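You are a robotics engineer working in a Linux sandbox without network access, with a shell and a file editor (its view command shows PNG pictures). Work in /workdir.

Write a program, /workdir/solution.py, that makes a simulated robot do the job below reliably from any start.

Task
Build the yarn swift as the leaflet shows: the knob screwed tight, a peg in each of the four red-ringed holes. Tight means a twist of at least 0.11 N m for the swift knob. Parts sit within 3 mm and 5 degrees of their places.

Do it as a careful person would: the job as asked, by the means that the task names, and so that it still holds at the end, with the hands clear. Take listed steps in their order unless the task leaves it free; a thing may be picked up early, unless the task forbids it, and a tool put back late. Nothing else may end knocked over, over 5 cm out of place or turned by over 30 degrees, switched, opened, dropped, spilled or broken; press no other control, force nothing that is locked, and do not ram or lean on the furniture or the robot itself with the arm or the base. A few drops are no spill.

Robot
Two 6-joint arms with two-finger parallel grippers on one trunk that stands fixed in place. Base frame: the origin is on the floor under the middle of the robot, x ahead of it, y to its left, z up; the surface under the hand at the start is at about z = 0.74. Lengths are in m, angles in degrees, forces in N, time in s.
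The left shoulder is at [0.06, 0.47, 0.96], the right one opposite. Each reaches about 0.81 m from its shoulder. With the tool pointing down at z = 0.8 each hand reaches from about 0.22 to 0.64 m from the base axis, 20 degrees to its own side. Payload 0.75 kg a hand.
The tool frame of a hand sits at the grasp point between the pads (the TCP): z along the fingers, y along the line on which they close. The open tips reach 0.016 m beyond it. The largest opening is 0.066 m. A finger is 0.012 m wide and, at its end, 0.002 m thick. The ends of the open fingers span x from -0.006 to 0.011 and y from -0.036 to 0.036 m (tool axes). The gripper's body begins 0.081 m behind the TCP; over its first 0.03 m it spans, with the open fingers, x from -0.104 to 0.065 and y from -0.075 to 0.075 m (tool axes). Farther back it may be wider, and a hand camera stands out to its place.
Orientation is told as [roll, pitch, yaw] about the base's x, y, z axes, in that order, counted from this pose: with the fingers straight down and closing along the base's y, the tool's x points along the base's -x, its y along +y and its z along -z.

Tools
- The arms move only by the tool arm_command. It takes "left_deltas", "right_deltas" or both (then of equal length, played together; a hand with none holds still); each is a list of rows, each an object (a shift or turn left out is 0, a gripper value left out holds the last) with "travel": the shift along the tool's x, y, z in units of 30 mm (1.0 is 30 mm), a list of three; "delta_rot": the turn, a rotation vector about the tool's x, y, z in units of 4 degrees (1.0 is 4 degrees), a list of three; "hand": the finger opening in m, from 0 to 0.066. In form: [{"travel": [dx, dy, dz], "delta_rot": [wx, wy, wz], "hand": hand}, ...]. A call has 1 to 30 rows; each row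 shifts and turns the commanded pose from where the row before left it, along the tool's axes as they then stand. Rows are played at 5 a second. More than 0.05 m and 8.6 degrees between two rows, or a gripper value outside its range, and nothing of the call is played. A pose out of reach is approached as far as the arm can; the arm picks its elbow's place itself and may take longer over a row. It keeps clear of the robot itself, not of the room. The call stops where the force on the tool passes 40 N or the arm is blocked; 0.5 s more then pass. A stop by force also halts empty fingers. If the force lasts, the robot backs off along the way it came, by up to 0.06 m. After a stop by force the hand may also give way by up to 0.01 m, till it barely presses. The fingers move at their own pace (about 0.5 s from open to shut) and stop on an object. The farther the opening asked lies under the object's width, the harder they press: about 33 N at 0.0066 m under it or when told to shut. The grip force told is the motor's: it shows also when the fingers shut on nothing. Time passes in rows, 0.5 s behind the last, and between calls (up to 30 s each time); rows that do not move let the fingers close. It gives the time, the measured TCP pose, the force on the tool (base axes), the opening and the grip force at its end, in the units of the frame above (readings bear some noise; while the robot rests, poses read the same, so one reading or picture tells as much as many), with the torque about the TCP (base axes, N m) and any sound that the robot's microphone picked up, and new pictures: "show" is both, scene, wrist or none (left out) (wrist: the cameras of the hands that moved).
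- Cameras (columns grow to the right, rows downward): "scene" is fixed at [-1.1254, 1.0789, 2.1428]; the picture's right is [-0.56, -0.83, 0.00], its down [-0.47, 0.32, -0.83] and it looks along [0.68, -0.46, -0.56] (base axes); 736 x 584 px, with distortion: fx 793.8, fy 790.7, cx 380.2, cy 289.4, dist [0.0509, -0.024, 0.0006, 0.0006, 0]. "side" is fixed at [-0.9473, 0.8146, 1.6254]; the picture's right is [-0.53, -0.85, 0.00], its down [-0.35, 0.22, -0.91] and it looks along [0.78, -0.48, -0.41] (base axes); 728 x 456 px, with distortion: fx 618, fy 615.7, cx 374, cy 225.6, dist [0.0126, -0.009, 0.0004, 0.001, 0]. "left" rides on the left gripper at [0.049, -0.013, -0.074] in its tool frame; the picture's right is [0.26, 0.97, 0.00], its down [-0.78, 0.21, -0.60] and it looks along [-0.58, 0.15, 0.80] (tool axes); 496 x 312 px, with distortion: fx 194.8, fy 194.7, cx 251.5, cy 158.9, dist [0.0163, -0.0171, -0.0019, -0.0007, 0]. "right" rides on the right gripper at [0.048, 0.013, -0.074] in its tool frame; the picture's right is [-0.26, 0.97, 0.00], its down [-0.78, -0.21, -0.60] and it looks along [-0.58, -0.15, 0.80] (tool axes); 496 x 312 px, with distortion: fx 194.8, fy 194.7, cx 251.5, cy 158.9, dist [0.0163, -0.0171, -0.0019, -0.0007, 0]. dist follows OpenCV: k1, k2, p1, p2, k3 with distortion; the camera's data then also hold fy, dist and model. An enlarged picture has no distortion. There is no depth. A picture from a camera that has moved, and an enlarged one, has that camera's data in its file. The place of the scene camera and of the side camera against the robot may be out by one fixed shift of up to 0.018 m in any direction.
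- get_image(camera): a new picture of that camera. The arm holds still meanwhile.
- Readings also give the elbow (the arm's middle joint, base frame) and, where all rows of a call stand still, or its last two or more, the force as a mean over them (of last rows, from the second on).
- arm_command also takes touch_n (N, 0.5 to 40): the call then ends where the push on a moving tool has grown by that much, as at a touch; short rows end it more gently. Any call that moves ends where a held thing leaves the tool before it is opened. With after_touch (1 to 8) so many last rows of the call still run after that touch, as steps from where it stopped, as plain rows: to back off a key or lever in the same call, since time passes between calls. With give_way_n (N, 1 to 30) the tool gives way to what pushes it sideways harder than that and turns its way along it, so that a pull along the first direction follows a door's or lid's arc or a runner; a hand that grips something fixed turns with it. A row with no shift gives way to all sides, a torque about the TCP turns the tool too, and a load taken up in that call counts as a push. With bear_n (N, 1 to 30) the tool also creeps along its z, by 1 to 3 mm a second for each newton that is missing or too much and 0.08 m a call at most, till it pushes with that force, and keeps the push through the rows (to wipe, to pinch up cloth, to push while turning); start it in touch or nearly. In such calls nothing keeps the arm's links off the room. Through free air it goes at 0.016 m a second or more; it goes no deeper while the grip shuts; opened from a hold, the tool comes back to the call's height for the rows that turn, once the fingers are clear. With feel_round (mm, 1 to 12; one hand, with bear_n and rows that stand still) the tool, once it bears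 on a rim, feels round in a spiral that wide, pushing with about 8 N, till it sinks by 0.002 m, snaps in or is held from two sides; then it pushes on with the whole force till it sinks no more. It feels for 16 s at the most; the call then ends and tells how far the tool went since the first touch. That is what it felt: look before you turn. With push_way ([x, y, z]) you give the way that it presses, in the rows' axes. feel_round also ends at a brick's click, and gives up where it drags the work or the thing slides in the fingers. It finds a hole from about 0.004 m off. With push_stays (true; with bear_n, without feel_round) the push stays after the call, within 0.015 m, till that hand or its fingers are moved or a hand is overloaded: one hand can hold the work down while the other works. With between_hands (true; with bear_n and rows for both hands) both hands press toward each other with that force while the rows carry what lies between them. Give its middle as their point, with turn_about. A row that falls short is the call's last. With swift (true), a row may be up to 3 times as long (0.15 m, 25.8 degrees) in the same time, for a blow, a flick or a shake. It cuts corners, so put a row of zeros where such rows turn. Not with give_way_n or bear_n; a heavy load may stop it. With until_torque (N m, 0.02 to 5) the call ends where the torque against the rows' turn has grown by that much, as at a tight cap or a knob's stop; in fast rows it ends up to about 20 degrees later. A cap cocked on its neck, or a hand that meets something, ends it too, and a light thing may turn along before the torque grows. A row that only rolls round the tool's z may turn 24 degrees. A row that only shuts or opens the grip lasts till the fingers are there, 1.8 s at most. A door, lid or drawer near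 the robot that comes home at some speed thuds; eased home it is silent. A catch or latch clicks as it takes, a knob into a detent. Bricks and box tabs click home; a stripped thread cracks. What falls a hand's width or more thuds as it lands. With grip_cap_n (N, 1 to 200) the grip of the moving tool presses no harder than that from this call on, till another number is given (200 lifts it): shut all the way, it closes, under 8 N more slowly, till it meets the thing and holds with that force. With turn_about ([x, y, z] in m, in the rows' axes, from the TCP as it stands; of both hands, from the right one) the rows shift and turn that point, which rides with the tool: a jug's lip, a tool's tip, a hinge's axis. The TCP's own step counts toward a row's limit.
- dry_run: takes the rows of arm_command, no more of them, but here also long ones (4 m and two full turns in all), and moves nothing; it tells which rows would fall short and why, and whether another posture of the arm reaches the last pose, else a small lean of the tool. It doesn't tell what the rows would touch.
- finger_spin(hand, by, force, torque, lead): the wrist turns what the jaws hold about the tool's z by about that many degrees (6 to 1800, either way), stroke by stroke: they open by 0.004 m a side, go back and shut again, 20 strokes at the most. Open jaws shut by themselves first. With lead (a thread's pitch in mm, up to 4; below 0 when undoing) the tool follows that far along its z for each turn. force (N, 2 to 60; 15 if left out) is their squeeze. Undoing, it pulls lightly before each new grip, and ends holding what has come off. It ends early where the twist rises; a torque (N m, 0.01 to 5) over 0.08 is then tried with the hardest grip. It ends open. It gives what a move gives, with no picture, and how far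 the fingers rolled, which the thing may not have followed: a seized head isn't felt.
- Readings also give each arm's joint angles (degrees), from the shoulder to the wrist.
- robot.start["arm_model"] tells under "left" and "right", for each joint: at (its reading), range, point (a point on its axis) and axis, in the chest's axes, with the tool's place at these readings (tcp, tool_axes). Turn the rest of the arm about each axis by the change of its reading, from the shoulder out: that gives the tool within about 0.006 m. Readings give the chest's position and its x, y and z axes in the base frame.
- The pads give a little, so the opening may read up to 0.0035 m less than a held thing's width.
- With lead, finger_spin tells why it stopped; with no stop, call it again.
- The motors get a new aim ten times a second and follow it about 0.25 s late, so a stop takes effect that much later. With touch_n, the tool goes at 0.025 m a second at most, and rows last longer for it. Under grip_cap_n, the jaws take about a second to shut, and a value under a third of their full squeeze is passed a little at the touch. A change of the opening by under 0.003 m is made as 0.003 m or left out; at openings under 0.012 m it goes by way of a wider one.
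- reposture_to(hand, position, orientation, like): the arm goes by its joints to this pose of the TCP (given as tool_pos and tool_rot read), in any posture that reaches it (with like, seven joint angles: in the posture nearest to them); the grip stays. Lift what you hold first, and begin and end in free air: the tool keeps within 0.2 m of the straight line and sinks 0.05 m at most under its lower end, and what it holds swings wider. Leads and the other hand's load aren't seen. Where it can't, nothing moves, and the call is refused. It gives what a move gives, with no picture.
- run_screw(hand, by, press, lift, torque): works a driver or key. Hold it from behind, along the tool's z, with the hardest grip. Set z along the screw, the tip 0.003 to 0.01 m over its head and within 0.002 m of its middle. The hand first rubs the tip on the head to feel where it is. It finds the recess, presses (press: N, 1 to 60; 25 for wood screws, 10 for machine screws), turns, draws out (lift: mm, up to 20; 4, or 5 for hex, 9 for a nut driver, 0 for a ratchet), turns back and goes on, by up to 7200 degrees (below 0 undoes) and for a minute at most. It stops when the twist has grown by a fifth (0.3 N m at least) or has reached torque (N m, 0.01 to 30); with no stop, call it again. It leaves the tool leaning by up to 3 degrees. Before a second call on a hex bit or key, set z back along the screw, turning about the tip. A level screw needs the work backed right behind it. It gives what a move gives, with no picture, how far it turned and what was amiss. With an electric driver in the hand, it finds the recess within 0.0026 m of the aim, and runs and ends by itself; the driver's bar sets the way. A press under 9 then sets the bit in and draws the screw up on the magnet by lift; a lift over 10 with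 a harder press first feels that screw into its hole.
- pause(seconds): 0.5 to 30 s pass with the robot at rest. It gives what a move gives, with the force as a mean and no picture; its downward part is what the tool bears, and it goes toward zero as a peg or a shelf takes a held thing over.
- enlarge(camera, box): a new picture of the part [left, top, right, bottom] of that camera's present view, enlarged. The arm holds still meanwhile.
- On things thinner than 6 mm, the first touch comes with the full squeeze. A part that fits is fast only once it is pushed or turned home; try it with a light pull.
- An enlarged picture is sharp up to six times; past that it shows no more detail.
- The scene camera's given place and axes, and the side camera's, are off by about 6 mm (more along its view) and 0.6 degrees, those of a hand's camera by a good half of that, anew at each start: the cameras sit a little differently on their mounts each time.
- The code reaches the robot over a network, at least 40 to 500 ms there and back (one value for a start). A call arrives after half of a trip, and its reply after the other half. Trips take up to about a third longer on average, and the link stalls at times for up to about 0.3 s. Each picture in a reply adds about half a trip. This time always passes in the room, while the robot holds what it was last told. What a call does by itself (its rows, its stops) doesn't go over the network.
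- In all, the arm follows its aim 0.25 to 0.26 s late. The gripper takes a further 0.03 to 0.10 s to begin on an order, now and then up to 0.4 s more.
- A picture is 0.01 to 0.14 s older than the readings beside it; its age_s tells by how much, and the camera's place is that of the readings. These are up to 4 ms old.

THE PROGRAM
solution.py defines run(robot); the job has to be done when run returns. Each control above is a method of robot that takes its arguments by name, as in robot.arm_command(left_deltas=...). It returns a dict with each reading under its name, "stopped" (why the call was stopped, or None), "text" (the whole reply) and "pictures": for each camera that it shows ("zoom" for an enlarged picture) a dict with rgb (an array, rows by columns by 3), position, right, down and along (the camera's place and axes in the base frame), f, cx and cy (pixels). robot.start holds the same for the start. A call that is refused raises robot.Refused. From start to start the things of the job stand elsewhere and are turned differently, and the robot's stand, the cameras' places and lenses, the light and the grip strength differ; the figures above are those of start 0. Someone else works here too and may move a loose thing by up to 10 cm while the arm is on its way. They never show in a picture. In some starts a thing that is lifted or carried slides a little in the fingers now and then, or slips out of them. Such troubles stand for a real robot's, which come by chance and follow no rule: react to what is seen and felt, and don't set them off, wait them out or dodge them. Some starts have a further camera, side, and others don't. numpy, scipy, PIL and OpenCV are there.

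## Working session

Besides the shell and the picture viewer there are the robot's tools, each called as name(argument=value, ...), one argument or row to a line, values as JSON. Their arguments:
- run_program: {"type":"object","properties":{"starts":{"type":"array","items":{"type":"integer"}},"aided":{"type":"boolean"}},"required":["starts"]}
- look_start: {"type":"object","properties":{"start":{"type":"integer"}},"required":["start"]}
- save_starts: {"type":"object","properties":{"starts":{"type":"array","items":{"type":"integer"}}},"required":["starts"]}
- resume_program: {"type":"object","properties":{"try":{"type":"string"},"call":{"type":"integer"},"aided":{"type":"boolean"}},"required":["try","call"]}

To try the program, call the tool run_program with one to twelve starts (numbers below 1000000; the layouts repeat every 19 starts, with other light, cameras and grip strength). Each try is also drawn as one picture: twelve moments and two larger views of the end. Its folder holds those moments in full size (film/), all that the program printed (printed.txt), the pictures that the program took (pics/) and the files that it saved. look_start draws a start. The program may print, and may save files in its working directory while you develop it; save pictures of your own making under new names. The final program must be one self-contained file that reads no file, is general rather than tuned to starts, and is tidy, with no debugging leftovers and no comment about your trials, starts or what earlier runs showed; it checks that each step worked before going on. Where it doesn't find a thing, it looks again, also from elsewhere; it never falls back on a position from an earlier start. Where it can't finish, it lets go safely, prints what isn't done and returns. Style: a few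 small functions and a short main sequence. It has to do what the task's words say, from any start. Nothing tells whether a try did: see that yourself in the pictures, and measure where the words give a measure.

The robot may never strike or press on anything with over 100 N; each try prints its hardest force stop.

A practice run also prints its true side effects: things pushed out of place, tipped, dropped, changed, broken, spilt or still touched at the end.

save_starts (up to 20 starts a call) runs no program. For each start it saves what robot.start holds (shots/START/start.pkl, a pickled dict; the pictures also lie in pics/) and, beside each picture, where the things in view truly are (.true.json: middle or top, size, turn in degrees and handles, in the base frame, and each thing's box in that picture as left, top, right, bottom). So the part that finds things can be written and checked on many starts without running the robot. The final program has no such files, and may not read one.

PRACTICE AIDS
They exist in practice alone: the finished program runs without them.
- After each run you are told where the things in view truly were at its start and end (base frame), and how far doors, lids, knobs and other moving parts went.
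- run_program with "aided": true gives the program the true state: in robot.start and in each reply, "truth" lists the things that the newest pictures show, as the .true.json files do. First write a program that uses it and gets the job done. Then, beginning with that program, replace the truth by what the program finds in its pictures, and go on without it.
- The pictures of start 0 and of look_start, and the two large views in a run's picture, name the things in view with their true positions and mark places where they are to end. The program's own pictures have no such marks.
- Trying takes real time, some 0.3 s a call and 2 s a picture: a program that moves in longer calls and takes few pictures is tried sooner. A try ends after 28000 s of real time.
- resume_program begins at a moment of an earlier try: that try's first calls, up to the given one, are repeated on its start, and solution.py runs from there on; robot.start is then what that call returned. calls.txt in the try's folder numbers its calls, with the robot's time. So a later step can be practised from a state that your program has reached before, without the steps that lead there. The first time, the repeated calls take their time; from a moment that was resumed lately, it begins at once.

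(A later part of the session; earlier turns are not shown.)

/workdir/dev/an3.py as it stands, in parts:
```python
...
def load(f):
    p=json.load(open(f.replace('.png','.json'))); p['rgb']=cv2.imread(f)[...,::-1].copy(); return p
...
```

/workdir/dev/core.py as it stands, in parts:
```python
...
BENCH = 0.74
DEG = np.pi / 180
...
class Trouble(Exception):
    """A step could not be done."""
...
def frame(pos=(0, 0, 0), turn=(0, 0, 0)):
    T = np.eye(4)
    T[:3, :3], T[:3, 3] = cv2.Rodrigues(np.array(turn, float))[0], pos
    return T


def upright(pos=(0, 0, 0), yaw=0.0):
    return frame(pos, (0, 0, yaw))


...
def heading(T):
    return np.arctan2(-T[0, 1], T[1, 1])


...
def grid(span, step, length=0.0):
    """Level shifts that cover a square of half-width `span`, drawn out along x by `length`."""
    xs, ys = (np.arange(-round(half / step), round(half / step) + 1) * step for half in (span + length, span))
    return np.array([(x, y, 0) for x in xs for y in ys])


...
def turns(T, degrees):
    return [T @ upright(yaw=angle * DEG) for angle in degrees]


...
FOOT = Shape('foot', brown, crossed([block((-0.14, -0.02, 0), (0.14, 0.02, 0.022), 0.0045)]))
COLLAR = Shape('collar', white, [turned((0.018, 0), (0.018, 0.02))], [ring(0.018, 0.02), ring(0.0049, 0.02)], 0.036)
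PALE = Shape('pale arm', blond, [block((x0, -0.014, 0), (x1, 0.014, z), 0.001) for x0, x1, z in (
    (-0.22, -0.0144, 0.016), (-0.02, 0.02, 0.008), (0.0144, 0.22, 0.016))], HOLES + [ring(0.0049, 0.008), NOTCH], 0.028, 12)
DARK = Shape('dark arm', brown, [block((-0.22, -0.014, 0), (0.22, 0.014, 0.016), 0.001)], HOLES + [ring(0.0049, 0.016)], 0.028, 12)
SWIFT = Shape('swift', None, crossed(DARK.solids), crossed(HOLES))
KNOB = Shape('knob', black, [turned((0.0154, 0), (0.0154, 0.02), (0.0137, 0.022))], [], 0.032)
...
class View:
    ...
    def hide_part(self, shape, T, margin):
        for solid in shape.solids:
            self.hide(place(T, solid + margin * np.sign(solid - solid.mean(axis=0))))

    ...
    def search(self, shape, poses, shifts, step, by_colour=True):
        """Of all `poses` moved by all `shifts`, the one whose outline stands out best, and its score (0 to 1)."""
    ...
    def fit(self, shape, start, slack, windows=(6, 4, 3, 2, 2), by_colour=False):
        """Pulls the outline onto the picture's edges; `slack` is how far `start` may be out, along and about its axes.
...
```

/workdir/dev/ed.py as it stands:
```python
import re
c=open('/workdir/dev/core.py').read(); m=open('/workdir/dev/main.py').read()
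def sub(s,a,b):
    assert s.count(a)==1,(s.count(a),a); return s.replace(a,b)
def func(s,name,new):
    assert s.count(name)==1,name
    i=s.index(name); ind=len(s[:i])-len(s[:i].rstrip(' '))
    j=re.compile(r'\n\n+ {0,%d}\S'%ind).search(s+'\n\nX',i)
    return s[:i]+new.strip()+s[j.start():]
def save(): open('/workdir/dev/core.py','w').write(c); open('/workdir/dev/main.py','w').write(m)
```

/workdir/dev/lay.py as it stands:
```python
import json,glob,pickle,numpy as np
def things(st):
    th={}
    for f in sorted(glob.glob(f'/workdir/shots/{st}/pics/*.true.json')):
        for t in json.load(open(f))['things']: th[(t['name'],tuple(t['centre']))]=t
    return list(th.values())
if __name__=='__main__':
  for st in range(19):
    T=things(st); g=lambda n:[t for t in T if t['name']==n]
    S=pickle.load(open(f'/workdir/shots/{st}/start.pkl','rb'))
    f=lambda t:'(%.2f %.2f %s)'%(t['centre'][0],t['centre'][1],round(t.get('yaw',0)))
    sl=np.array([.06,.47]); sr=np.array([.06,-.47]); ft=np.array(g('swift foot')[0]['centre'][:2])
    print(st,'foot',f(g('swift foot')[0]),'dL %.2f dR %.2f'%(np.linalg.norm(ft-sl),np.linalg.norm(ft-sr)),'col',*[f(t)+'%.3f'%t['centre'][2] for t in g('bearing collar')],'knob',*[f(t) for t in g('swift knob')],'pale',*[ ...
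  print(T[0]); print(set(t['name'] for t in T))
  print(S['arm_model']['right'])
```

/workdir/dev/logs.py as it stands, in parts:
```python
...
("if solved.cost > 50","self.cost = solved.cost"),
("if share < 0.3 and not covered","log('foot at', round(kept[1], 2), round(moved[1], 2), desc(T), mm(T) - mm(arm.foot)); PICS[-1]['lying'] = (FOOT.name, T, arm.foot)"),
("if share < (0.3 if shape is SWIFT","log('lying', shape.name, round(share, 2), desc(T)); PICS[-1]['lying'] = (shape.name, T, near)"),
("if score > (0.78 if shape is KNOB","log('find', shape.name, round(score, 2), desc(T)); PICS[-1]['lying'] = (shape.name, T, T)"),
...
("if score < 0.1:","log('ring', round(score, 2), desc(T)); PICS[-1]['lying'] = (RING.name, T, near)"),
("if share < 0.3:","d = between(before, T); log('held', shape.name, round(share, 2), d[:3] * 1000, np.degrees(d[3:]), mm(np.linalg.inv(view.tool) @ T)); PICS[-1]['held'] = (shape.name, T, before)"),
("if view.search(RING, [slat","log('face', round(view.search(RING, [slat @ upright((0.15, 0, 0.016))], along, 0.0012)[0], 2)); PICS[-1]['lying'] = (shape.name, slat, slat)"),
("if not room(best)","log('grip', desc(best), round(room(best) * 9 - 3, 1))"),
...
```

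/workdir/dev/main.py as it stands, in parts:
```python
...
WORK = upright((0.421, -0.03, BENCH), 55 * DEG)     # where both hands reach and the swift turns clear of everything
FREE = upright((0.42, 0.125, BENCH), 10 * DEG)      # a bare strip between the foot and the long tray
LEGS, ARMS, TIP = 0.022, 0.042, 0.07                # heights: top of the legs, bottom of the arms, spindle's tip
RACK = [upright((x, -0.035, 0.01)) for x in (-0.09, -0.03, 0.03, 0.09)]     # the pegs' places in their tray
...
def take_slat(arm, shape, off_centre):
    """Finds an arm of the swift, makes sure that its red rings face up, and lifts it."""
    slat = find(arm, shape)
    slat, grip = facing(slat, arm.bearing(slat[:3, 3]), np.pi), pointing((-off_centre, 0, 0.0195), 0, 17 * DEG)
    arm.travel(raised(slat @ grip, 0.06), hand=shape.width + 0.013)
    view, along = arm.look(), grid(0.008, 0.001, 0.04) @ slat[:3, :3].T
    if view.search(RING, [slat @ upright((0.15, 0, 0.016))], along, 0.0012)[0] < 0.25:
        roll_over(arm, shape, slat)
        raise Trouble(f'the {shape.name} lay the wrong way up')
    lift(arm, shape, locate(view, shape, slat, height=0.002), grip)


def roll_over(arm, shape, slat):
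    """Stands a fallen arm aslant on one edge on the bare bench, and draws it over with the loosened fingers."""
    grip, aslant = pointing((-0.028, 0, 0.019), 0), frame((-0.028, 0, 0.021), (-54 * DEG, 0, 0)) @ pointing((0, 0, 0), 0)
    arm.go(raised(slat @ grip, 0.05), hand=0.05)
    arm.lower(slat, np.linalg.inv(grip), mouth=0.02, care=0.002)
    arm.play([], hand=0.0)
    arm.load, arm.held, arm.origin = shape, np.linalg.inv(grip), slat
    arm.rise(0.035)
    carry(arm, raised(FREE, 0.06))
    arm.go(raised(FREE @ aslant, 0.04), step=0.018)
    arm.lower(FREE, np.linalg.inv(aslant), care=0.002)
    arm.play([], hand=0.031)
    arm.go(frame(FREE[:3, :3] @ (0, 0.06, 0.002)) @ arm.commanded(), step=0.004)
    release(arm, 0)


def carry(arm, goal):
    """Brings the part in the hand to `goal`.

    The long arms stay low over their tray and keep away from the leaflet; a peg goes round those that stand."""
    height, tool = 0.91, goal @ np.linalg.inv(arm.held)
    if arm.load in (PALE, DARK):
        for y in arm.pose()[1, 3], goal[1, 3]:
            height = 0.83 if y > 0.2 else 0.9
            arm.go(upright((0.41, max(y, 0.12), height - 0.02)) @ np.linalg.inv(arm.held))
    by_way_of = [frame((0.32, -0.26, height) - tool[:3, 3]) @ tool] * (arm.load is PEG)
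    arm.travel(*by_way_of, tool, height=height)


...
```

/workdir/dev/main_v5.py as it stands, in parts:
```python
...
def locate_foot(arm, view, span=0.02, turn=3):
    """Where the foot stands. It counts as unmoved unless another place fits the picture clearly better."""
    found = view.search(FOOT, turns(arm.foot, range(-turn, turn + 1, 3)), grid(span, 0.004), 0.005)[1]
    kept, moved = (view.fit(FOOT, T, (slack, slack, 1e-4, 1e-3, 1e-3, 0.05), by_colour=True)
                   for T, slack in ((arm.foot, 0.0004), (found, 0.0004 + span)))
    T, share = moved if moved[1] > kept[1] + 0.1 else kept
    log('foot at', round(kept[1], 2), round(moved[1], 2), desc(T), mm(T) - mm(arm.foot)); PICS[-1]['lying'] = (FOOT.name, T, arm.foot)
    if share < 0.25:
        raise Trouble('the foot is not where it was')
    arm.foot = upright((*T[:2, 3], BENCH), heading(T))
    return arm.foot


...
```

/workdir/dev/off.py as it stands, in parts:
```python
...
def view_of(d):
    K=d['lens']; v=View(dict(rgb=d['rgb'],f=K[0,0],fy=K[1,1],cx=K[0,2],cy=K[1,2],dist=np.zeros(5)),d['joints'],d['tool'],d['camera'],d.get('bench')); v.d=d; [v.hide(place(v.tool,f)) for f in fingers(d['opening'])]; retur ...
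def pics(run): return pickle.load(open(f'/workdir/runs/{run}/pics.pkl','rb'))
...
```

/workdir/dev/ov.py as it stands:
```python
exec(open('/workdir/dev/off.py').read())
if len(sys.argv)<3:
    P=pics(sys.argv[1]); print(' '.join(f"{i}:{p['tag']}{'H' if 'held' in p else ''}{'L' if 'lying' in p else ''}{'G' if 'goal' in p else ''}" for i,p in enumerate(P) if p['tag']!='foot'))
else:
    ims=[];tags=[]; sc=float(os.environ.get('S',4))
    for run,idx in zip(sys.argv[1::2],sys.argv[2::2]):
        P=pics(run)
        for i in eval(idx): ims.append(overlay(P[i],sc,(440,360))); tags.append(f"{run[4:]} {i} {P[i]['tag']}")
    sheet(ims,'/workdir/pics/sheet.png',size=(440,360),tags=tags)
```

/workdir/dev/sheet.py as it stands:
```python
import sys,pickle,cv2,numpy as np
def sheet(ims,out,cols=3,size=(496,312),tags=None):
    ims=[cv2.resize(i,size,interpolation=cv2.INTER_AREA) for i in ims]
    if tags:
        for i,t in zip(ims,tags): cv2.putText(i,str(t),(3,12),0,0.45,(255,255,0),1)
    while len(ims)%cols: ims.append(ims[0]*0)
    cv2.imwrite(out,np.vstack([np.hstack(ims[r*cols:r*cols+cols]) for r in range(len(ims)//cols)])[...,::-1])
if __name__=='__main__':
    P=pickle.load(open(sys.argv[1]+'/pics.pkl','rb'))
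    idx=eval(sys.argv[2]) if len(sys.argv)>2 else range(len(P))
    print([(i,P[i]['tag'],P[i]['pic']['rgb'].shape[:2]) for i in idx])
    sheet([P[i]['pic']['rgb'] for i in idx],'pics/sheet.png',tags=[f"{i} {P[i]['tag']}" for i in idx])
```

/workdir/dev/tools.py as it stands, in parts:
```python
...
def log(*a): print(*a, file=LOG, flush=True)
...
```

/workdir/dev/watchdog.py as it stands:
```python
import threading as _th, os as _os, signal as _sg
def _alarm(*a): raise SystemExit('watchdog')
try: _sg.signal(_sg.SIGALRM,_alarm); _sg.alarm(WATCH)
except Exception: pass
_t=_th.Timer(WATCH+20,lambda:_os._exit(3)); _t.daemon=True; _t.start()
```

```bash
cd /workdir; cat > dev/t20.py <<'E'
import re,glob
for run in ('017','021','022','023','025','026','027','033'):
  line=[]
  for f in sorted(glob.glob(f'runs/{run}_*/log.txt'),key=lambda f:(int(re.search(r'start(\d+)',f)[1]),f)):
    out=[]
    for l in open(f):
        m=re.match(r'held (\w+)( arm)? (?:[\d.]+ )?([\d.]+) \[([^\]]*)\] \[([^\]]*)\]',l)
        if m:
            d=[float(x) for x in m[4].split()]
            if d[2]<-2.3 and float(m[3])>0.6: out.append(f'{m[1][:2]}{-d[2]:.0f}')
        if 'held thing left' in l and l.startswith('TROUBLE'): out.append('OUT')
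    line.append(re.search(r'start(\d+)',f)[1]+(':'+','.join(out) if out else ''))
  print(run,' '.join(line))
E
python3 dev/t20.py; grep -B3 "TROUBLE" runs/033_start4/log.txt | cut -c1-150 | head -24;  grep -B3 "TROUBLE" runs/033_start10/log.txt | cut -c1-150
```

```text
017 1 2:pa8,OUT 3:da3 5:pa4,da4 9 14 16 18:co14
021 23:da4 25 26 27:pa2 28 29 30:da6 31 32 34:pa4,pa2 35 36:da4
022 38:pa3,da3 40:OUT,pa2,da14,OUT 41 42 43:pa7 45 46 49 50:da2 53:da2 55 56:pa3
023 40:da7 42 45 49 50:co3 55 57 58:pe3 60 63 68 72
025 59 61 62:pa4,pa8,da5,pe3 64 65 66 67 70 71 73:da3 74 75:pa4
026 1 2 3 4 6 7 8 9:OUT 10:co2 11 12:pa4 13:da4
027 0:co3,pa3 1 2:OUT 3 5:OUT 7:da3 9:co3,OUT,da4 14 15 16 17:OUT 18
033 0:co3 1 3 4:OUT 6 7:OUT 10:co2,OUT,OUT 13
   r 1 164.6 at [ 575.1 -158.7  763.8] yaw 31.0 tilt [-8.7 -5.5] lag [-2.4 -0.2 -6.3] [-0.  -0.6  0.1 -0.3 -0.2  0.3] F [0.5, 0.0, 2.7] open 0.049  
   r 1 165.7 at [ 574.9 -158.7  761.8] yaw 31.0 tilt [-8.7 -5.5] lag [-2.6 -0.2 -6.3] [-0.  -0.6  0.  -0.3 -0.1  0.2] F [-0.2, 0.8, 2.3] open 0.049  
   r 0 166.9 at [ 574.7 -158.9  759. ] yaw 31.0 tilt [-8.6 -5.4] lag [-2.8 -0.4 -9.1] [-0.  -1.   0.2 -0.3 -0.2  0.2] F [2.6, 2.4, 0.5] open 0.0  
TROUBLE the fingers have missed 166.9
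--
   l 0 525.8 at [384.4 176.9 764.2] yaw 7.5 tilt [-8.5 45.8] lag [-0.3 -1.9 -1.7] [-0.4 -0.3  0.1 -0.8  0.3  0. ] F [1.8, -0.9, 2.2] open 0.029  
   l 1 527.0 at [387.8 175.7 765.6] yaw 6.9 tilt [-8.9 46. ] lag [ -5.2   3.  -11.6] [ 0.  -1.5 -0.2 -0.2  0.1  0.2] F [-1.9, 1.3, -0.3] open 0.0294  
   l 12 530.4 at [389.9 173.5 815.4] yaw 6.6 tilt [-8.7 46.2] lag [ -3.1   0.8 -11.8] [ 0.  -1.8  0.1 -0.3 -0.4  0.4] F [4.7, -1.8, -4.9] open 0.0294 
TROUBLE rolled on purpose 530.4
--
   l 1 612.4 at [426.3  -8.8 844.7] yaw -101.3 tilt [ 3.5 15.8] lag [-1.2  0.7 -7.3] [-0.1 -0.8  0.3  0.2 -0.2 -0.1] F [0.7, -2.1, 1.9] open 0.0273  
held dark arm 0.89 [ 0.65  0.04 -2.11] [ 0.02  1.56 -0.  ] [-17.4   0.4  28.4]
foot at 0.11 0.16 [423.1 -33.3 740. ] yaw -34.0 tilt [ 0. -0.] [0. 0. 0.]
TROUBLE the foot is not where it was 612.4
--
   l 1 729.9 at [427.3  -6.8 845.2] yaw -100.9 tilt [ 3.1 15.2] lag [-0.7  0.5 -7.1] [-0.1 -1.1  0.8  0.4 -0.6 -0.5] F [0.9, -1.4, 1.6] open 0.0273  
held dark arm 0.89 [ 0.17  0.06 -0.06] [0.   0.05 0.02] [-19.7   0.3  27.2]
foot at 0.13 0.06 [423.3 -33.3 740. ] yaw -34.0 tilt [ 0. -0.] [0. 0. 0.]
TROUBLE the foot is not where it was 729.9
--
   l 1 834.5 at [388.  151.4 759.1] yaw -0.0 tilt [-16.7   0.1] lag [-3.1  2.9 -4.9] [-0.1 -0.4 -0.4  0.1  0.  -0.5] F [-1.9, 1.9, 3.2] open 0.0409  
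   l 0 835.6 at [387.9 151.5 759. ] yaw -0.3 tilt [-16.5   0.1] lag [-3.2  3.  -5. ] [-0.  -0.4 -0.4 -0.2 -0.1  0.2] F [-3.4, 4.3, 3.7] open 0.0273  
   l 1 836.8 at [389.1 149.5 761. ] yaw -0.0 tilt [-16.7   0.2] lag [ -5.9   6.1 -15.6] [-0.1 -1.8 -0.2 -0.1 -0.3 -0.2] F [-0.7, 1.7, -3.6] open 0.027
TROUBLE the left arm stopped in row 8 (left hand): the held thing left the tool; the commanded pose is now the measured one 839.2
   l 1 405.9 at [412.4 444.3 763.1] yaw -8.2 tilt [0.  0.2] lag [ -9.    0.6 -11.3] [-0.  -1.5 -0.5  0.   0.1 -0.1] F [-1.5, 0.4, -5.0] open 0.0274  
   l 6 408.1 at [412.8 445.  795.7] yaw -8.1 tilt [ 0.5 -0. ] lag [ -8.6   1.4 -13.7] [ 0.  -2.  -0.4  0.3 -0.1 -0.4] F [-0.8, -0.5, -5.6] open 0.0274
   l 2 409.5 at [379.5 445.9 820. ] yaw 0.2 tilt [ 1.4 -0.1] lag [-2.5  0.9 -9. ] [ 0.1 -1.7  0.2 -0.   0.1 -0.1] F [6.2, 1.1, -3.9] open 0.0274  
TROUBLE the left arm stopped in row 5 (left hand): the held thing left the tool; the commanded pose is now the measured one 411.5
--
   l 1 479.0 at [365.5 410.  767.4] yaw 0.4 tilt [-16.4  -0.3] lag [-4.8  1.9 -2.4] [ 0.1 -0.1 -0.5 -0.2 -0.2  0.3] F [-3.2, 0.4, 3.1] open 0.0407  
   l 0 480.2 at [365.7 410.  767.5] yaw 0.5 tilt [-16.4  -0.4] lag [-4.6  1.8 -2.3] [-0.  -0.1 -0.4  0.2 -0.4 -0.2] F [-4.5, 1.4, 1.4] open 0.0274  
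   l 1 481.5 at [366.2 410.1 767.7] yaw 0.6 tilt [-16.1  -0.5] lag [-8.4  2.1 -8.1] [ 0.  -1.1 -0.4 -1.8 -0.4  1.8] F [-0.1, 0.8, -4.6] open 0.0274  
TROUBLE the left arm stopped in row 23 (left hand): the held thing left the tool; the commanded pose is now the measured one 486.9
```

```bash
cd /workdir; python3 dev/ov.py 033_start4 | tr ' ' '\n' | tr '\n' ' ' | cut -c1-900; echo; grep -h -A1 "^held dark" runs/02[3567]*/log.txt runs/033*/log.txt | grep "^foot at" | awk '{print ($3>$4?$3:$4)}' | sort -n | head -20 | tr '\n' ' '; echo; for r in 026_start4 021_start23 023_start42 025_start61; do echo $r; grep -A1 "^held dark" runs/$r/log.txt | grep "^foot at" | cut -c1-80; done
```

```text
10:collar 11:collar 12:collar 13:collar 14:collar 15:collar 16:collar 17:collar 18:collar 19:collarL 20:collarL 21:collarL 22:collarL 23:collarL 24:collar 25:collar 26:collar 27:collar 28:collar 29:collar 30:collar 31:collar 32:collar 33:collarL 34:collarL 35:collarL 36:collarL 37:collarL 38:collarH 39:collarHLG 40:collarH 41:pale armL 42:pale armL 43:pale armL 44:pale armL 45:pale armH 46:pale armHLG 47:pale armH 48:dark armL 49:dark armL 50:dark armL 51:dark armL 52:dark armL 53:dark armL 54:dark armL 55:dark armL 56:dark armH 57:dark armHL 58:dark armL 59:dark armL 60:dark armL 61:dark armL 62:dark armH 63:dark armHL 64:dark armL 65:dark armL 66:dark armL 67:dark armL 68:dark armL 69:dark armL 70:dark armL 71:dark armL 72:dark armH 73:dark armHL 74:dark armL 75:dark armL 76:dark armL 77:dark armL 78:dark armH 79:dark armHL 

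0.13 0.16 0.18 0.19 0.24 0.26 0.26 0.26 0.29 0.31 0.33 0.36 0.38 0.39 0.42 0.42 0.43 0.43 0.44 0.48 
026_start4
021_start23
foot at 0.35 0.23 [421.7 -34.1 740. ] yaw -34.2 tilt [-0.  0.] [-0.5  0.5  0. ]
foot at 0.35 0.29 [421.6 -33.7 740. ] yaw -34.3 tilt [-0.  0.] [-0.1  0.4  0. ]
foot at 0.38 0.16 [421.5 -33.2 740. ] yaw -34.4 tilt [-0.  0.] [-0.1  0.5  0. ]
023_start42
foot at 0.24 0.21 [426.  -33.2 740. ] yaw -33.0 tilt [-0. -0.] [-0.1 -0.5  0. ]
foot at 0.26 0.14 [426.3 -33.2 740. ] yaw -33.0 tilt [-0. -0.] [-0.2 -0.4  0. ]
025_start61
foot at 0.51 0.46 [422.8 -32.7 740. ] yaw -35.3 tilt [-0. -0.] [-0.1 -0.4  0. ]
```

```bash
cd /workdir; grep -n -B8 -A4 "the foot is not where" dev/main_v7.py | cut -c1-160; grep -n "covered" dev/main_v7.py | cut -c1-160; for f in runs/02[3567]*/log.txt runs/033*/log.txt; do grep -A1 "^held dark" $f | grep "^foot at" | awk -v f=$f '{m=($3>$4?$3:$4); if(m<0.4) print f, $3,$4}'; done; S=2 python3 dev/ov.py 033_start4 "[57,63,48,46]" 025_start61 "[]"; grep -A2 "^held dark" runs/023_start42/log.txt | grep -v "^   " | cut -c1-120
```

```text
41-def locate_foot(arm, view, span=0.02, turn=3, covered=False):
42-    """Where the foot stands. It counts as unmoved unless another place fits the picture clearly better."""
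43-    found = view.search(FOOT, turns(arm.foot, range(-turn, turn + 1, 3)), grid(span, 0.004), 0.005)[1]
44-    kept, moved = (view.fit(FOOT, T, (slack, slack, 1e-4, 1e-3, 1e-3, 0.05), by_colour=True)
45-                   for T, slack in ((arm.foot, 0.0004), (found, 0.0004 + span)))
46-    T, share = moved if moved[1] > max(kept[1] + 0.1, 0.3) else kept
47-    log('foot at', round(kept[1], 2), round(moved[1], 2), desc(T), mm(T) - mm(arm.foot)); PICS[-1]['lying'] = (FOOT.name, T, arm.foot)
48-    if share < 0.3 and not covered:
49:        raise Trouble('the foot is not where it was')
50-    arm.foot = upright((*T[:2, 3], BENCH), heading(T))
51-    return arm.foot
52-
53-
41:def locate_foot(arm, view, span=0.02, turn=3, covered=False):
48:    if share < 0.3 and not covered:
112:    locate_foot(arm, view, 0, 45, covered=True)
250:        foot = locate_foot(arm, view, covered=arm.load is KNOB)
runs/023_start42/log.txt 0.24 0.21
runs/023_start42/log.txt 0.26 0.14
runs/023_start45/log.txt 0.26 0.16
runs/023_start49/log.txt 0.38 0.33
runs/023_start57/log.txt 0.31 0.29
runs/023_start58/log.txt 0.39 0.31
runs/023_start60/log.txt 0.33 0.23
runs/023_start68/log.txt 0.24 0.29
runs/023_start68/log.txt 0.26 0.09
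runs/023_start72/log.txt 0.36 0.2
runs/033_start4/log.txt 0.11 0.16
runs/033_start4/log.txt 0.13 0.06
runs/033_start4/log.txt 0.18 0.17
runs/033_start4/log.txt 0.19 0.15
held dark arm 0.51 0.8 [-0.3   1.06  0.29] [-0.    0.07 -0.16] [-19.9   1.1  26.1]
--
held dark arm 0.56 0.91 [ 0.35 -0.02 -0.45] [-0.   -0.07 -0.02] [-20.1   1.   26.7]
foot at 0.24 0.21 [426.  -33.2 740. ] yaw -33.0 tilt [-0. -0.] [-0.1 -0.5  0. ]
TROUBLE the foot is not where it was 434.2
--
held dark arm 0.55 0.93 [ 0.02  0.97 -0.09] [-0.    0.05 -0.14] [-18.8   1.   26.3]
--
held dark arm 0.55 0.91 [ 0.01  0.03 -0.08] [ 0.    0.04 -0.02] [-18.8   1.   26.4]
foot at 0.26 0.14 [426.3 -33.2 740. ] yaw -33.0 tilt [-0. -0.] [-0.2 -0.4  0. ]
--
held dark arm 0.54 0.88 [0.24 0.18 2.8 ] [-0.01 -4.02  0.14] [-19.9   1.2  23.8]
SEAT dark arm nudge 0 left -2.2 0.6 off [-1.45 -2.29] F 2.5
```

View /workdir/pics/sheet.png

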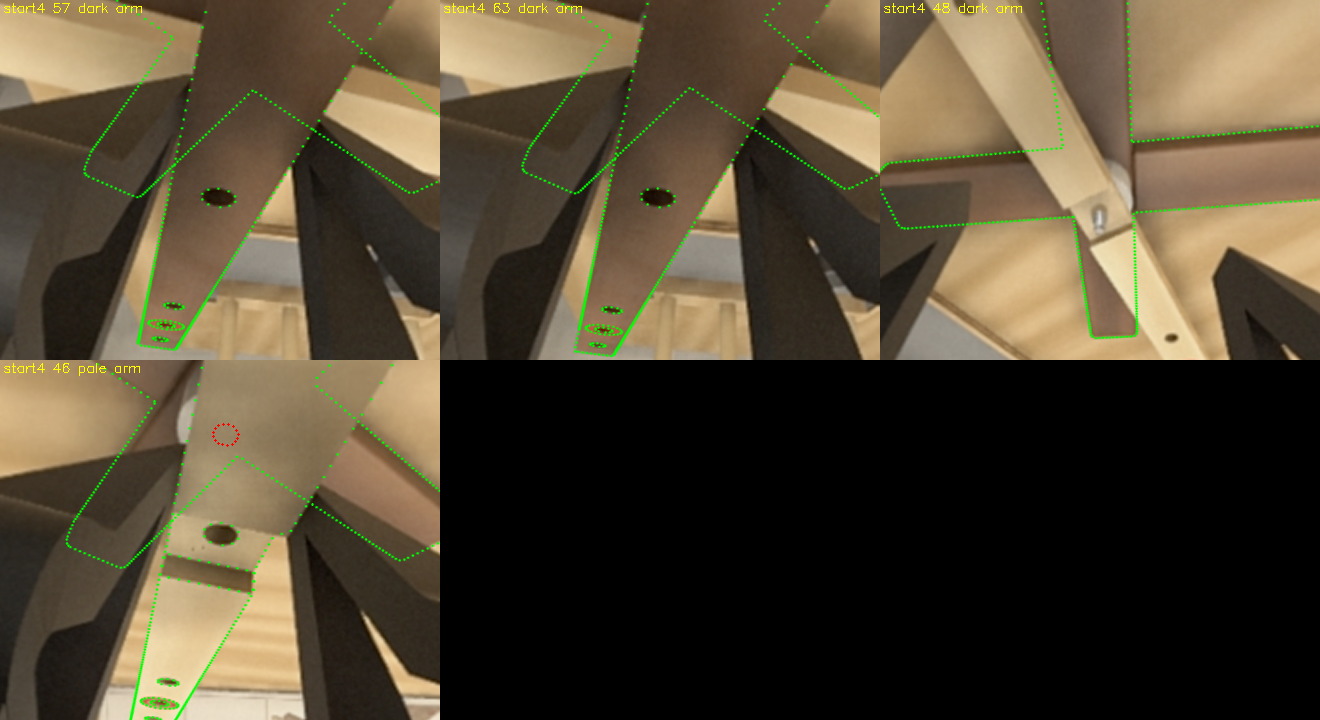

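```bash
cd /workdir; cat > dev/t22.py <<'E'
exec(open('/workdir/dev/off.py').read())
res=[]
for f in sorted(glob.glob('/workdir/runs/02[3567]*/pics.pkl')+glob.glob('/workdir/runs/033*/pics.pkl')):
    run=f.split('/')[-2]; P=pics(run); pale=None; foot=None
    for i,d in enumerate(P):
        if d['tag']=='dark arm' and 'held' in d and 'lying' in d:
            # pale pose: heading from the log is not stored; take the goal or search yaw
            v=view_of(d); v.hide_part(DARK,d['held'][1],0.0005)
            c=d['lying'][2][:3,3]+(0,0,0.042)
            yaw=heading(d['goal'])+90*DEG if 'goal' in d else -11*DEG
            T=upright(c,yaw); out=[]
            for sh in ((0,0),(0,0.012),(0,-0.012),(0.03,0),(0,0.04)):
                out.append(v.fit(PALE,T@frame((*sh,0)),(0.003,0.003,1e-4,1e-3,1e-3,0.03))[1])
            res.append(out); 
            if out[0]<0.45 or max(out[1:3]+out[4:])>0.45: print(run,i,np.array(out))
res=np.array(res); print(len(res)); print(np.percentile(res,[0,5,50,95,100],axis=0))
E
python3 dev/t22.py | tail -32
```

```text
027_start0 44 [0.55 0.21 0.51 0.41 0.49]
027_start1 45 [0.54 0.14 0.46 0.36 0.5 ]
027_start14 44 [0.58 0.17 0.51 0.38 0.52]
027_start15 46 [0.45 0.16 0.49 0.27 0.41]
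027_start16 44 [0.47 0.14 0.48 0.33 0.46]
027_start17 57 [0.55 0.16 0.49 0.4  0.49]
027_start17 59 [0.59 0.19 0.51 0.41 0.49]
027_start17 61 [0.59 0.15 0.51 0.43 0.48]
027_start17 68 [0.52 0.17 0.47 0.38 0.54]
027_start17 70 [0.56 0.14 0.48 0.41 0.53]
027_start17 77 [0.57 0.16 0.48 0.41 0.51]
027_start2 68 [0.51 0.22 0.48 0.37 0.48]
027_start3 43 [0.55 0.23 0.52 0.41 0.51]
027_start5 47 [0.52 0.18 0.51 0.38 0.52]
027_start5 49 [0.62 0.17 0.53 0.42 0.18]
027_start5 51 [0.6  0.23 0.55 0.42 0.2 ]
027_start5 61 [0.56 0.16 0.51 0.37 0.49]
027_start7 50 [0.55 0.09 0.47 0.37 0.54]
027_start9 50 [0.5  0.17 0.48 0.42 0.48]
033_start1 45 [0.55 0.14 0.47 0.35 0.47]
033_start10 46 [0.59 0.2  0.46 0.46 0.51]
033_start13 47 [0.74 0.19 0.51 0.59 0.51]
033_start4 57 [0.51 0.15 0.49 0.38 0.52]
033_start4 63 [0.51 0.18 0.5  0.39 0.53]
033_start4 73 [0.53 0.15 0.48 0.39 0.52]
033_start4 79 [0.55 0.14 0.51 0.4  0.52]
61
[[0.23 0.09 0.24 0.17 0.15]
 [0.46 0.12 0.45 0.31 0.2 ]
 [0.55 0.17 0.5  0.39 0.5 ]
 [0.67 0.22 0.53 0.51 0.54]
 [0.75 0.23 0.6  0.59 0.58]]
```

```bash
cd /workdir; python3 - <<'E'
exec(open('/workdir/dev/ed.py').read())
i=m.index("def roll_over"); j=m.index("def carry(")
m=m[:i]+m[j:]
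m=m.replace("        roll_over(arm, shape, slat)\n        raise Trouble(f'the {shape.name} lay the wrong way up')","        raise Trouble(f'the {shape.name} lies the wrong way up')")
m=m.replace("FREE = upright((0.42, 0.125, BENCH), 10 * DEG)      # a bare strip between the foot and the long tray\n","")
m=m.replace("covered=arm.load is KNOB","covered=bool(below)")
save()
E
grep -c "FREE\|roll_over" dev/main.py
cat > dev/t23.py <<'E'
import re,glob,sys,collections
D=collections.defaultdict(list)
for f in sorted(sum((glob.glob(f'runs/{r}_*/log.txt') for r in sys.argv[1:]),[])):
    tag='';run=f.split('/')[1].replace('_start','_'); tr=False
    for l in open(f):
        if l.startswith('=='): tag=re.match(r'== (\D+)',l)[1].strip(); tr=False
        if l.startswith(('TROUBLE','DROPPED','ROLL')): tr=True
        if tr: continue
        m=re.match(r'(foot at|foot|lying \D+|tray|racked|ring|held \D+|face) ((?:-?\d[\d.]* ?)+)',l)
        if m:
            v=[float(x) for x in m[2].split()]; k=m[1].strip()
            D[(k,tag if k in('foot at',) else '')].append((v[-1] if k.startswith('held') or k=='foot' else max(v),run))
for k,v in sorted(D.items()): print(k,len(v),' '.join(f'{a}@{r}' for a,r in sorted(v)[:5]))
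E
python3 dev/t23.py 023 025 026 027 033
```

```text
0
('face', '') 38 0.46@027_15 0.52@033_6 0.54@033_4 0.61@027_15 0.62@027_18
('foot', '') 1022 0.09@025_64 0.25@023_68 0.33@023_68 0.34@023_68 0.37@023_68
('foot at', 'collar') 53 0.4@023_60 0.43@033_7 0.49@023_72 0.49@033_10 0.51@027_7
('foot at', 'dark arm') 87 0.24@023_42 0.26@023_45 0.29@023_68 0.31@023_57 0.33@023_60
('foot at', 'foot') 66 0.81@026_13 0.81@026_4 0.84@023_72 0.84@033_4 0.85@027_16
('foot at', 'joint') 48 0.3@025_64 0.37@025_65 0.38@023_63 0.43@027_14 0.44@025_71
('foot at', 'knob') 60 0.41@023_57 0.42@023_60 0.42@025_71 0.43@023_63 0.44@023_49
('foot at', 'pale arm') 94 0.5@023_68 0.54@023_58 0.54@023_72 0.55@023_50 0.55@023_60
('foot at', 'peg') 199 0.15@023_40 0.2@023_40 0.21@023_40 0.22@023_49 0.26@025_62
('held collar', '') 159 0.48@026_7 0.55@023_57 0.58@025_62 0.58@033_0 0.61@025_64
('held dark arm', '') 115 0.52@033_13 0.7@027_15 0.71@025_65 0.72@023_45 0.73@025_61
('held knob', '') 76 0.53@023_72 0.58@023_49 0.58@023_50 0.58@026_12 0.58@026_13
('held pale arm', '') 127 0.58@027_15 0.61@023_72 0.62@023_72 0.66@023_68 0.68@027_15
('held peg', '') 286 0.34@023_40 0.39@023_40 0.41@025_64 0.41@025_75 0.42@023_60
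('lying collar', '') 112 0.17@027_2 0.72@026_10 0.75@027_9 0.76@033_10 0.77@026_10
('lying dark arm', '') 100 0.78@025_67 0.79@027_15 0.8@023_68 0.8@027_15 0.82@026_6
('lying knob', '') 55 0.41@023_63 0.62@026_12 0.7@026_13 0.73@026_3 0.74@026_1
('lying pale arm', '') 158 0.58@027_15 0.59@023_40 0.61@026_6 0.61@027_16 0.62@023_58
('lying swift', '') 282 0.36@027_7 0.4@027_1 0.42@026_3 0.44@027_3 0.48@026_12
('racked', '') 94 0.42@023_68 0.43@023_40 0.43@023_40 0.43@023_58 0.43@025_66
('ring', '') 284 0.18@023_60 0.19@023_55 0.2@023_60 0.21@025_59 0.23@025_75
('tray', '') 314 0.13@023_40 0.14@025_59 0.14@025_59 0.14@025_59 0.15@026_2
```

```bash
cd /workdir; cat > dev/t24.py <<'E'
exec(open('/workdir/dev/off.py').read())
def shares(v,T0,span=0.02,turn=3):
    found = v.search(FOOT, turns(T0, range(-turn, turn + 1, 3)), grid(span, 0.004), 0.005)[1]
    return [v.fit(FOOT, T, (slack, slack, 1e-4, 1e-3, 1e-3, 0.05), by_colour=True)[1] for T, slack in ((T0, 0.0004), (found, 0.0004 + span))]
rng=np.random.default_rng(0); good=[];bad=[]
for f in sorted(glob.glob('/workdir/runs/02[3567]*/pics.pkl')+glob.glob('/workdir/runs/033*/pics.pkl')):
    run=f.split('/')[-2]
    for i,d in enumerate(pics(run)):
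        if d['tag']=='collar' and 'held' in d and 'lying' in d:
            v=view_of(d); v.hide_part(COLLAR,d['held'][1],0.0005); T=d['lying'][2]
            good.append(shares(v,T))
            for _ in range(2):
                a=rng.uniform(0,6.28); r=rng.uniform(0.04,0.1)
                bad.append(shares(v,frame((r*np.cos(a),r*np.sin(a),0))@T@upright(yaw=rng.uniform(-.2,.2))))
print(np.percentile(good,[0,2,5,10,50],axis=0).T); print(np.percentile(bad,[50,75,90,95,100],axis=0).T)
E
python3 dev/t24.py; grep -h "^foot at" -B1 runs/023_start60/log.txt | head -0; grep -n "TROUBLE" runs/02[1-7]*/log.txt | grep -i "foot is not\|foot has" | cut -c1-120
```

```text
[[0.36 0.44 0.49 0.54 0.7 ]
 [0.39 0.4  0.48 0.52 0.71]]
[[0.02 0.03 0.05 0.07 0.11]
 [0.07 0.16 0.27 0.3  0.47]]
runs/021_start26/log.txt:264:TROUBLE the foot is not where it was 499.7
runs/021_start27/log.txt:417:TROUBLE the foot is not where it was 716.5
runs/022_start38/log.txt:66:TROUBLE the foot has gone out of sight 139.9
runs/022_start38/log.txt:717:TROUBLE the foot is not where it was 1301.4
runs/022_start50/log.txt:881:TROUBLE the foot is not where it was 1592.0
runs/022_start50/log.txt:889:TROUBLE the foot is not where it was 1609.8
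runs/022_start50/log.txt:897:TROUBLE the foot is not where it was 1627.6
runs/022_start50/log.txt:905:TROUBLE the foot is not where it was 1645.2
runs/023_start42/log.txt:274:TROUBLE the foot is not where it was 434.2
runs/023_start68/log.txt:21:TROUBLE the foot has gone out of sight 48.6
runs/023_start68/log.txt:288:TROUBLE the foot is not where it was 574.2
```

```bash
cd /workdir; python3 - <<'E'
exec(open('/workdir/dev/ed.py').read())
m=m.replace("    if share < 0.3 and not covered:","    if share < 0.2 and not covered:")
m=m.replace("if share < (0.3 if shape is SWIFT","if share < (0.25 if shape is SWIFT")
m=m.replace("    if share < 0.3:\n        raise Trouble(f'the {shape.name} does not sit","    if share < 0.25:\n        raise Trouble(f'the {shape.name} does not sit")
save()
s=open('/workdir/dev/logs.py').read()
s=s.replace('"if share < 0.3 and not covered"','"if share < 0.2 and not covered"').replace('"if share < (0.3 if shape','"if share < (0.25 if shape').replace('"if share < 0.3:"','"if share < 0.25:"')
open('/workdir/dev/logs.py','w').write(s)
E
python3 - <<'E'
import pickle,glob,numpy as np
out=[]
for f in glob.glob('/workdir/runs/02[3567]*/rec.pkl')+glob.glob('/workdir/runs/033*/rec.pkl'):
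    R=pickle.load(open(f,'rb')); by={}
    for r in R:
        k=r['tag'][:4]; j=abs(np.degrees(r['aim'][4]))
        if k not in by or j<by[k][0]: by[k]=(round(j,1),np.round(r['T'][:3,3],3).tolist(),round(np.degrees(r['aim'][3])),r['t'])
    out+=[(k,v,f.split('/')[-2]) for k,v in by.items()]
for k in sorted({o[0] for o in out}):
    for o in sorted((o for o in out if o[0]==k),key=lambda o:o[1][0])[:4]: print(o)
E
```

```text
('coll', (np.float64(0.1), [0.424, -0.025, 0.804], 5, 490.7), '026_start7')
('coll', (np.float64(9.5), [0.431, -0.034, 0.783], 7, 257.7), '026_start3')
('coll', (np.float64(19.3), [0.359, -0.074, 0.826], -4, 135.4), '025_start75')
('coll', (np.float64(19.9), [0.419, -0.03, 0.783], 1, 228.7), '026_start1')
('dark', (np.float64(6.7), [0.365, 0.412, 0.767], -28, 545.4), '033_start10')
('dark', (np.float64(8.4), [0.414, 0.442, 0.764], 15, 430.1), '025_start67')
('dark', (np.float64(10.6), [0.403, 0.454, 0.764], -4, 498.4), '025_start64')
('dark', (np.float64(11.1), [0.406, 0.454, 0.763], -5, 575.9), '027_start7')
('foot', (np.float64(10.0), [0.33, 0.16, 0.82], 2, 44.0), '033_start10')
('foot', (np.float64(10.1), [0.329, 0.16, 0.82], 2, 44.8), '026_start10')
('foot', (np.float64(10.4), [0.323, 0.162, 0.824], 2, 50.0), '025_start67')
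('foot', (np.float64(12.8), [0.302, 0.165, 0.827], 3, 49.3), '023_start45')
('join', (np.float64(53.4), [0.418, -0.055, 0.804], 4, 926.0), '023_start68')
('join', (np.float64(53.4), [0.408, -0.05, 0.8], 4, 2040.5), '023_start45')
('join', (np.float64(57.0), [0.43, -0.052, 0.804], 5, 709.2), '027_start14')
('join', (np.float64(58.4), [0.431, -0.066, 0.804], 10, 619.1), '026_start3')
('knob', (np.float64(12.1), [0.309, -0.315, 0.765], -78, 597.6), '025_start74')
('knob', (np.float64(14.8), [0.435, -0.037, 0.827], 10, 820.7), '026_start3')
('knob', (np.float64(16.4), [0.531, -0.173, 0.759], 1, 617.2), '026_start1')
('knob', (np.float64(20.9), [0.308, -0.318, 0.766], -22, 763.9), '023_start55')
('pale', (np.float64(10.3), [0.41, 0.378, 0.765], -8, 295.6), '033_start10')
('pale', (np.float64(10.4), [0.408, 0.377, 0.764], -5, 310.3), '025_start67')
('pale', (np.float64(13.6), [0.41, 0.372, 0.768], -18, 362.1), '027_start3')
('pale', (np.float64(14.7), [0.386, 0.333, 0.758], -32, 366.3), '027_start14')
('peg ', (np.float64(16.0), [0.273, -0.363, 0.809], 19, 872.6), '025_start67')
('peg ', (np.float64(17.5), [0.318, -0.399, 0.81], 17, 893.3), '023_start49')
('peg ', (np.float64(19.5), [0.314, -0.401, 0.809], 24, 1393.8), '023_start68')
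('peg ', (np.float64(19.6), [0.271, -0.371, 0.811], 28, 954.0), '025_start75')
```

```bash
cd /workdir; cp dev/core.py dev/core_v9.py; cp dev/main.py dev/main_v9.py; python3 dev/logs.py 14000; timeout 500 python3 dev/mock3.py 0 17 | grep -v slow | tail; python3 -m pyflakes solution.py 2>/dev/null | head -3
```

```text
0 ok 704 calls 20.4 s
17 ok 703 calls 20.3 s
```

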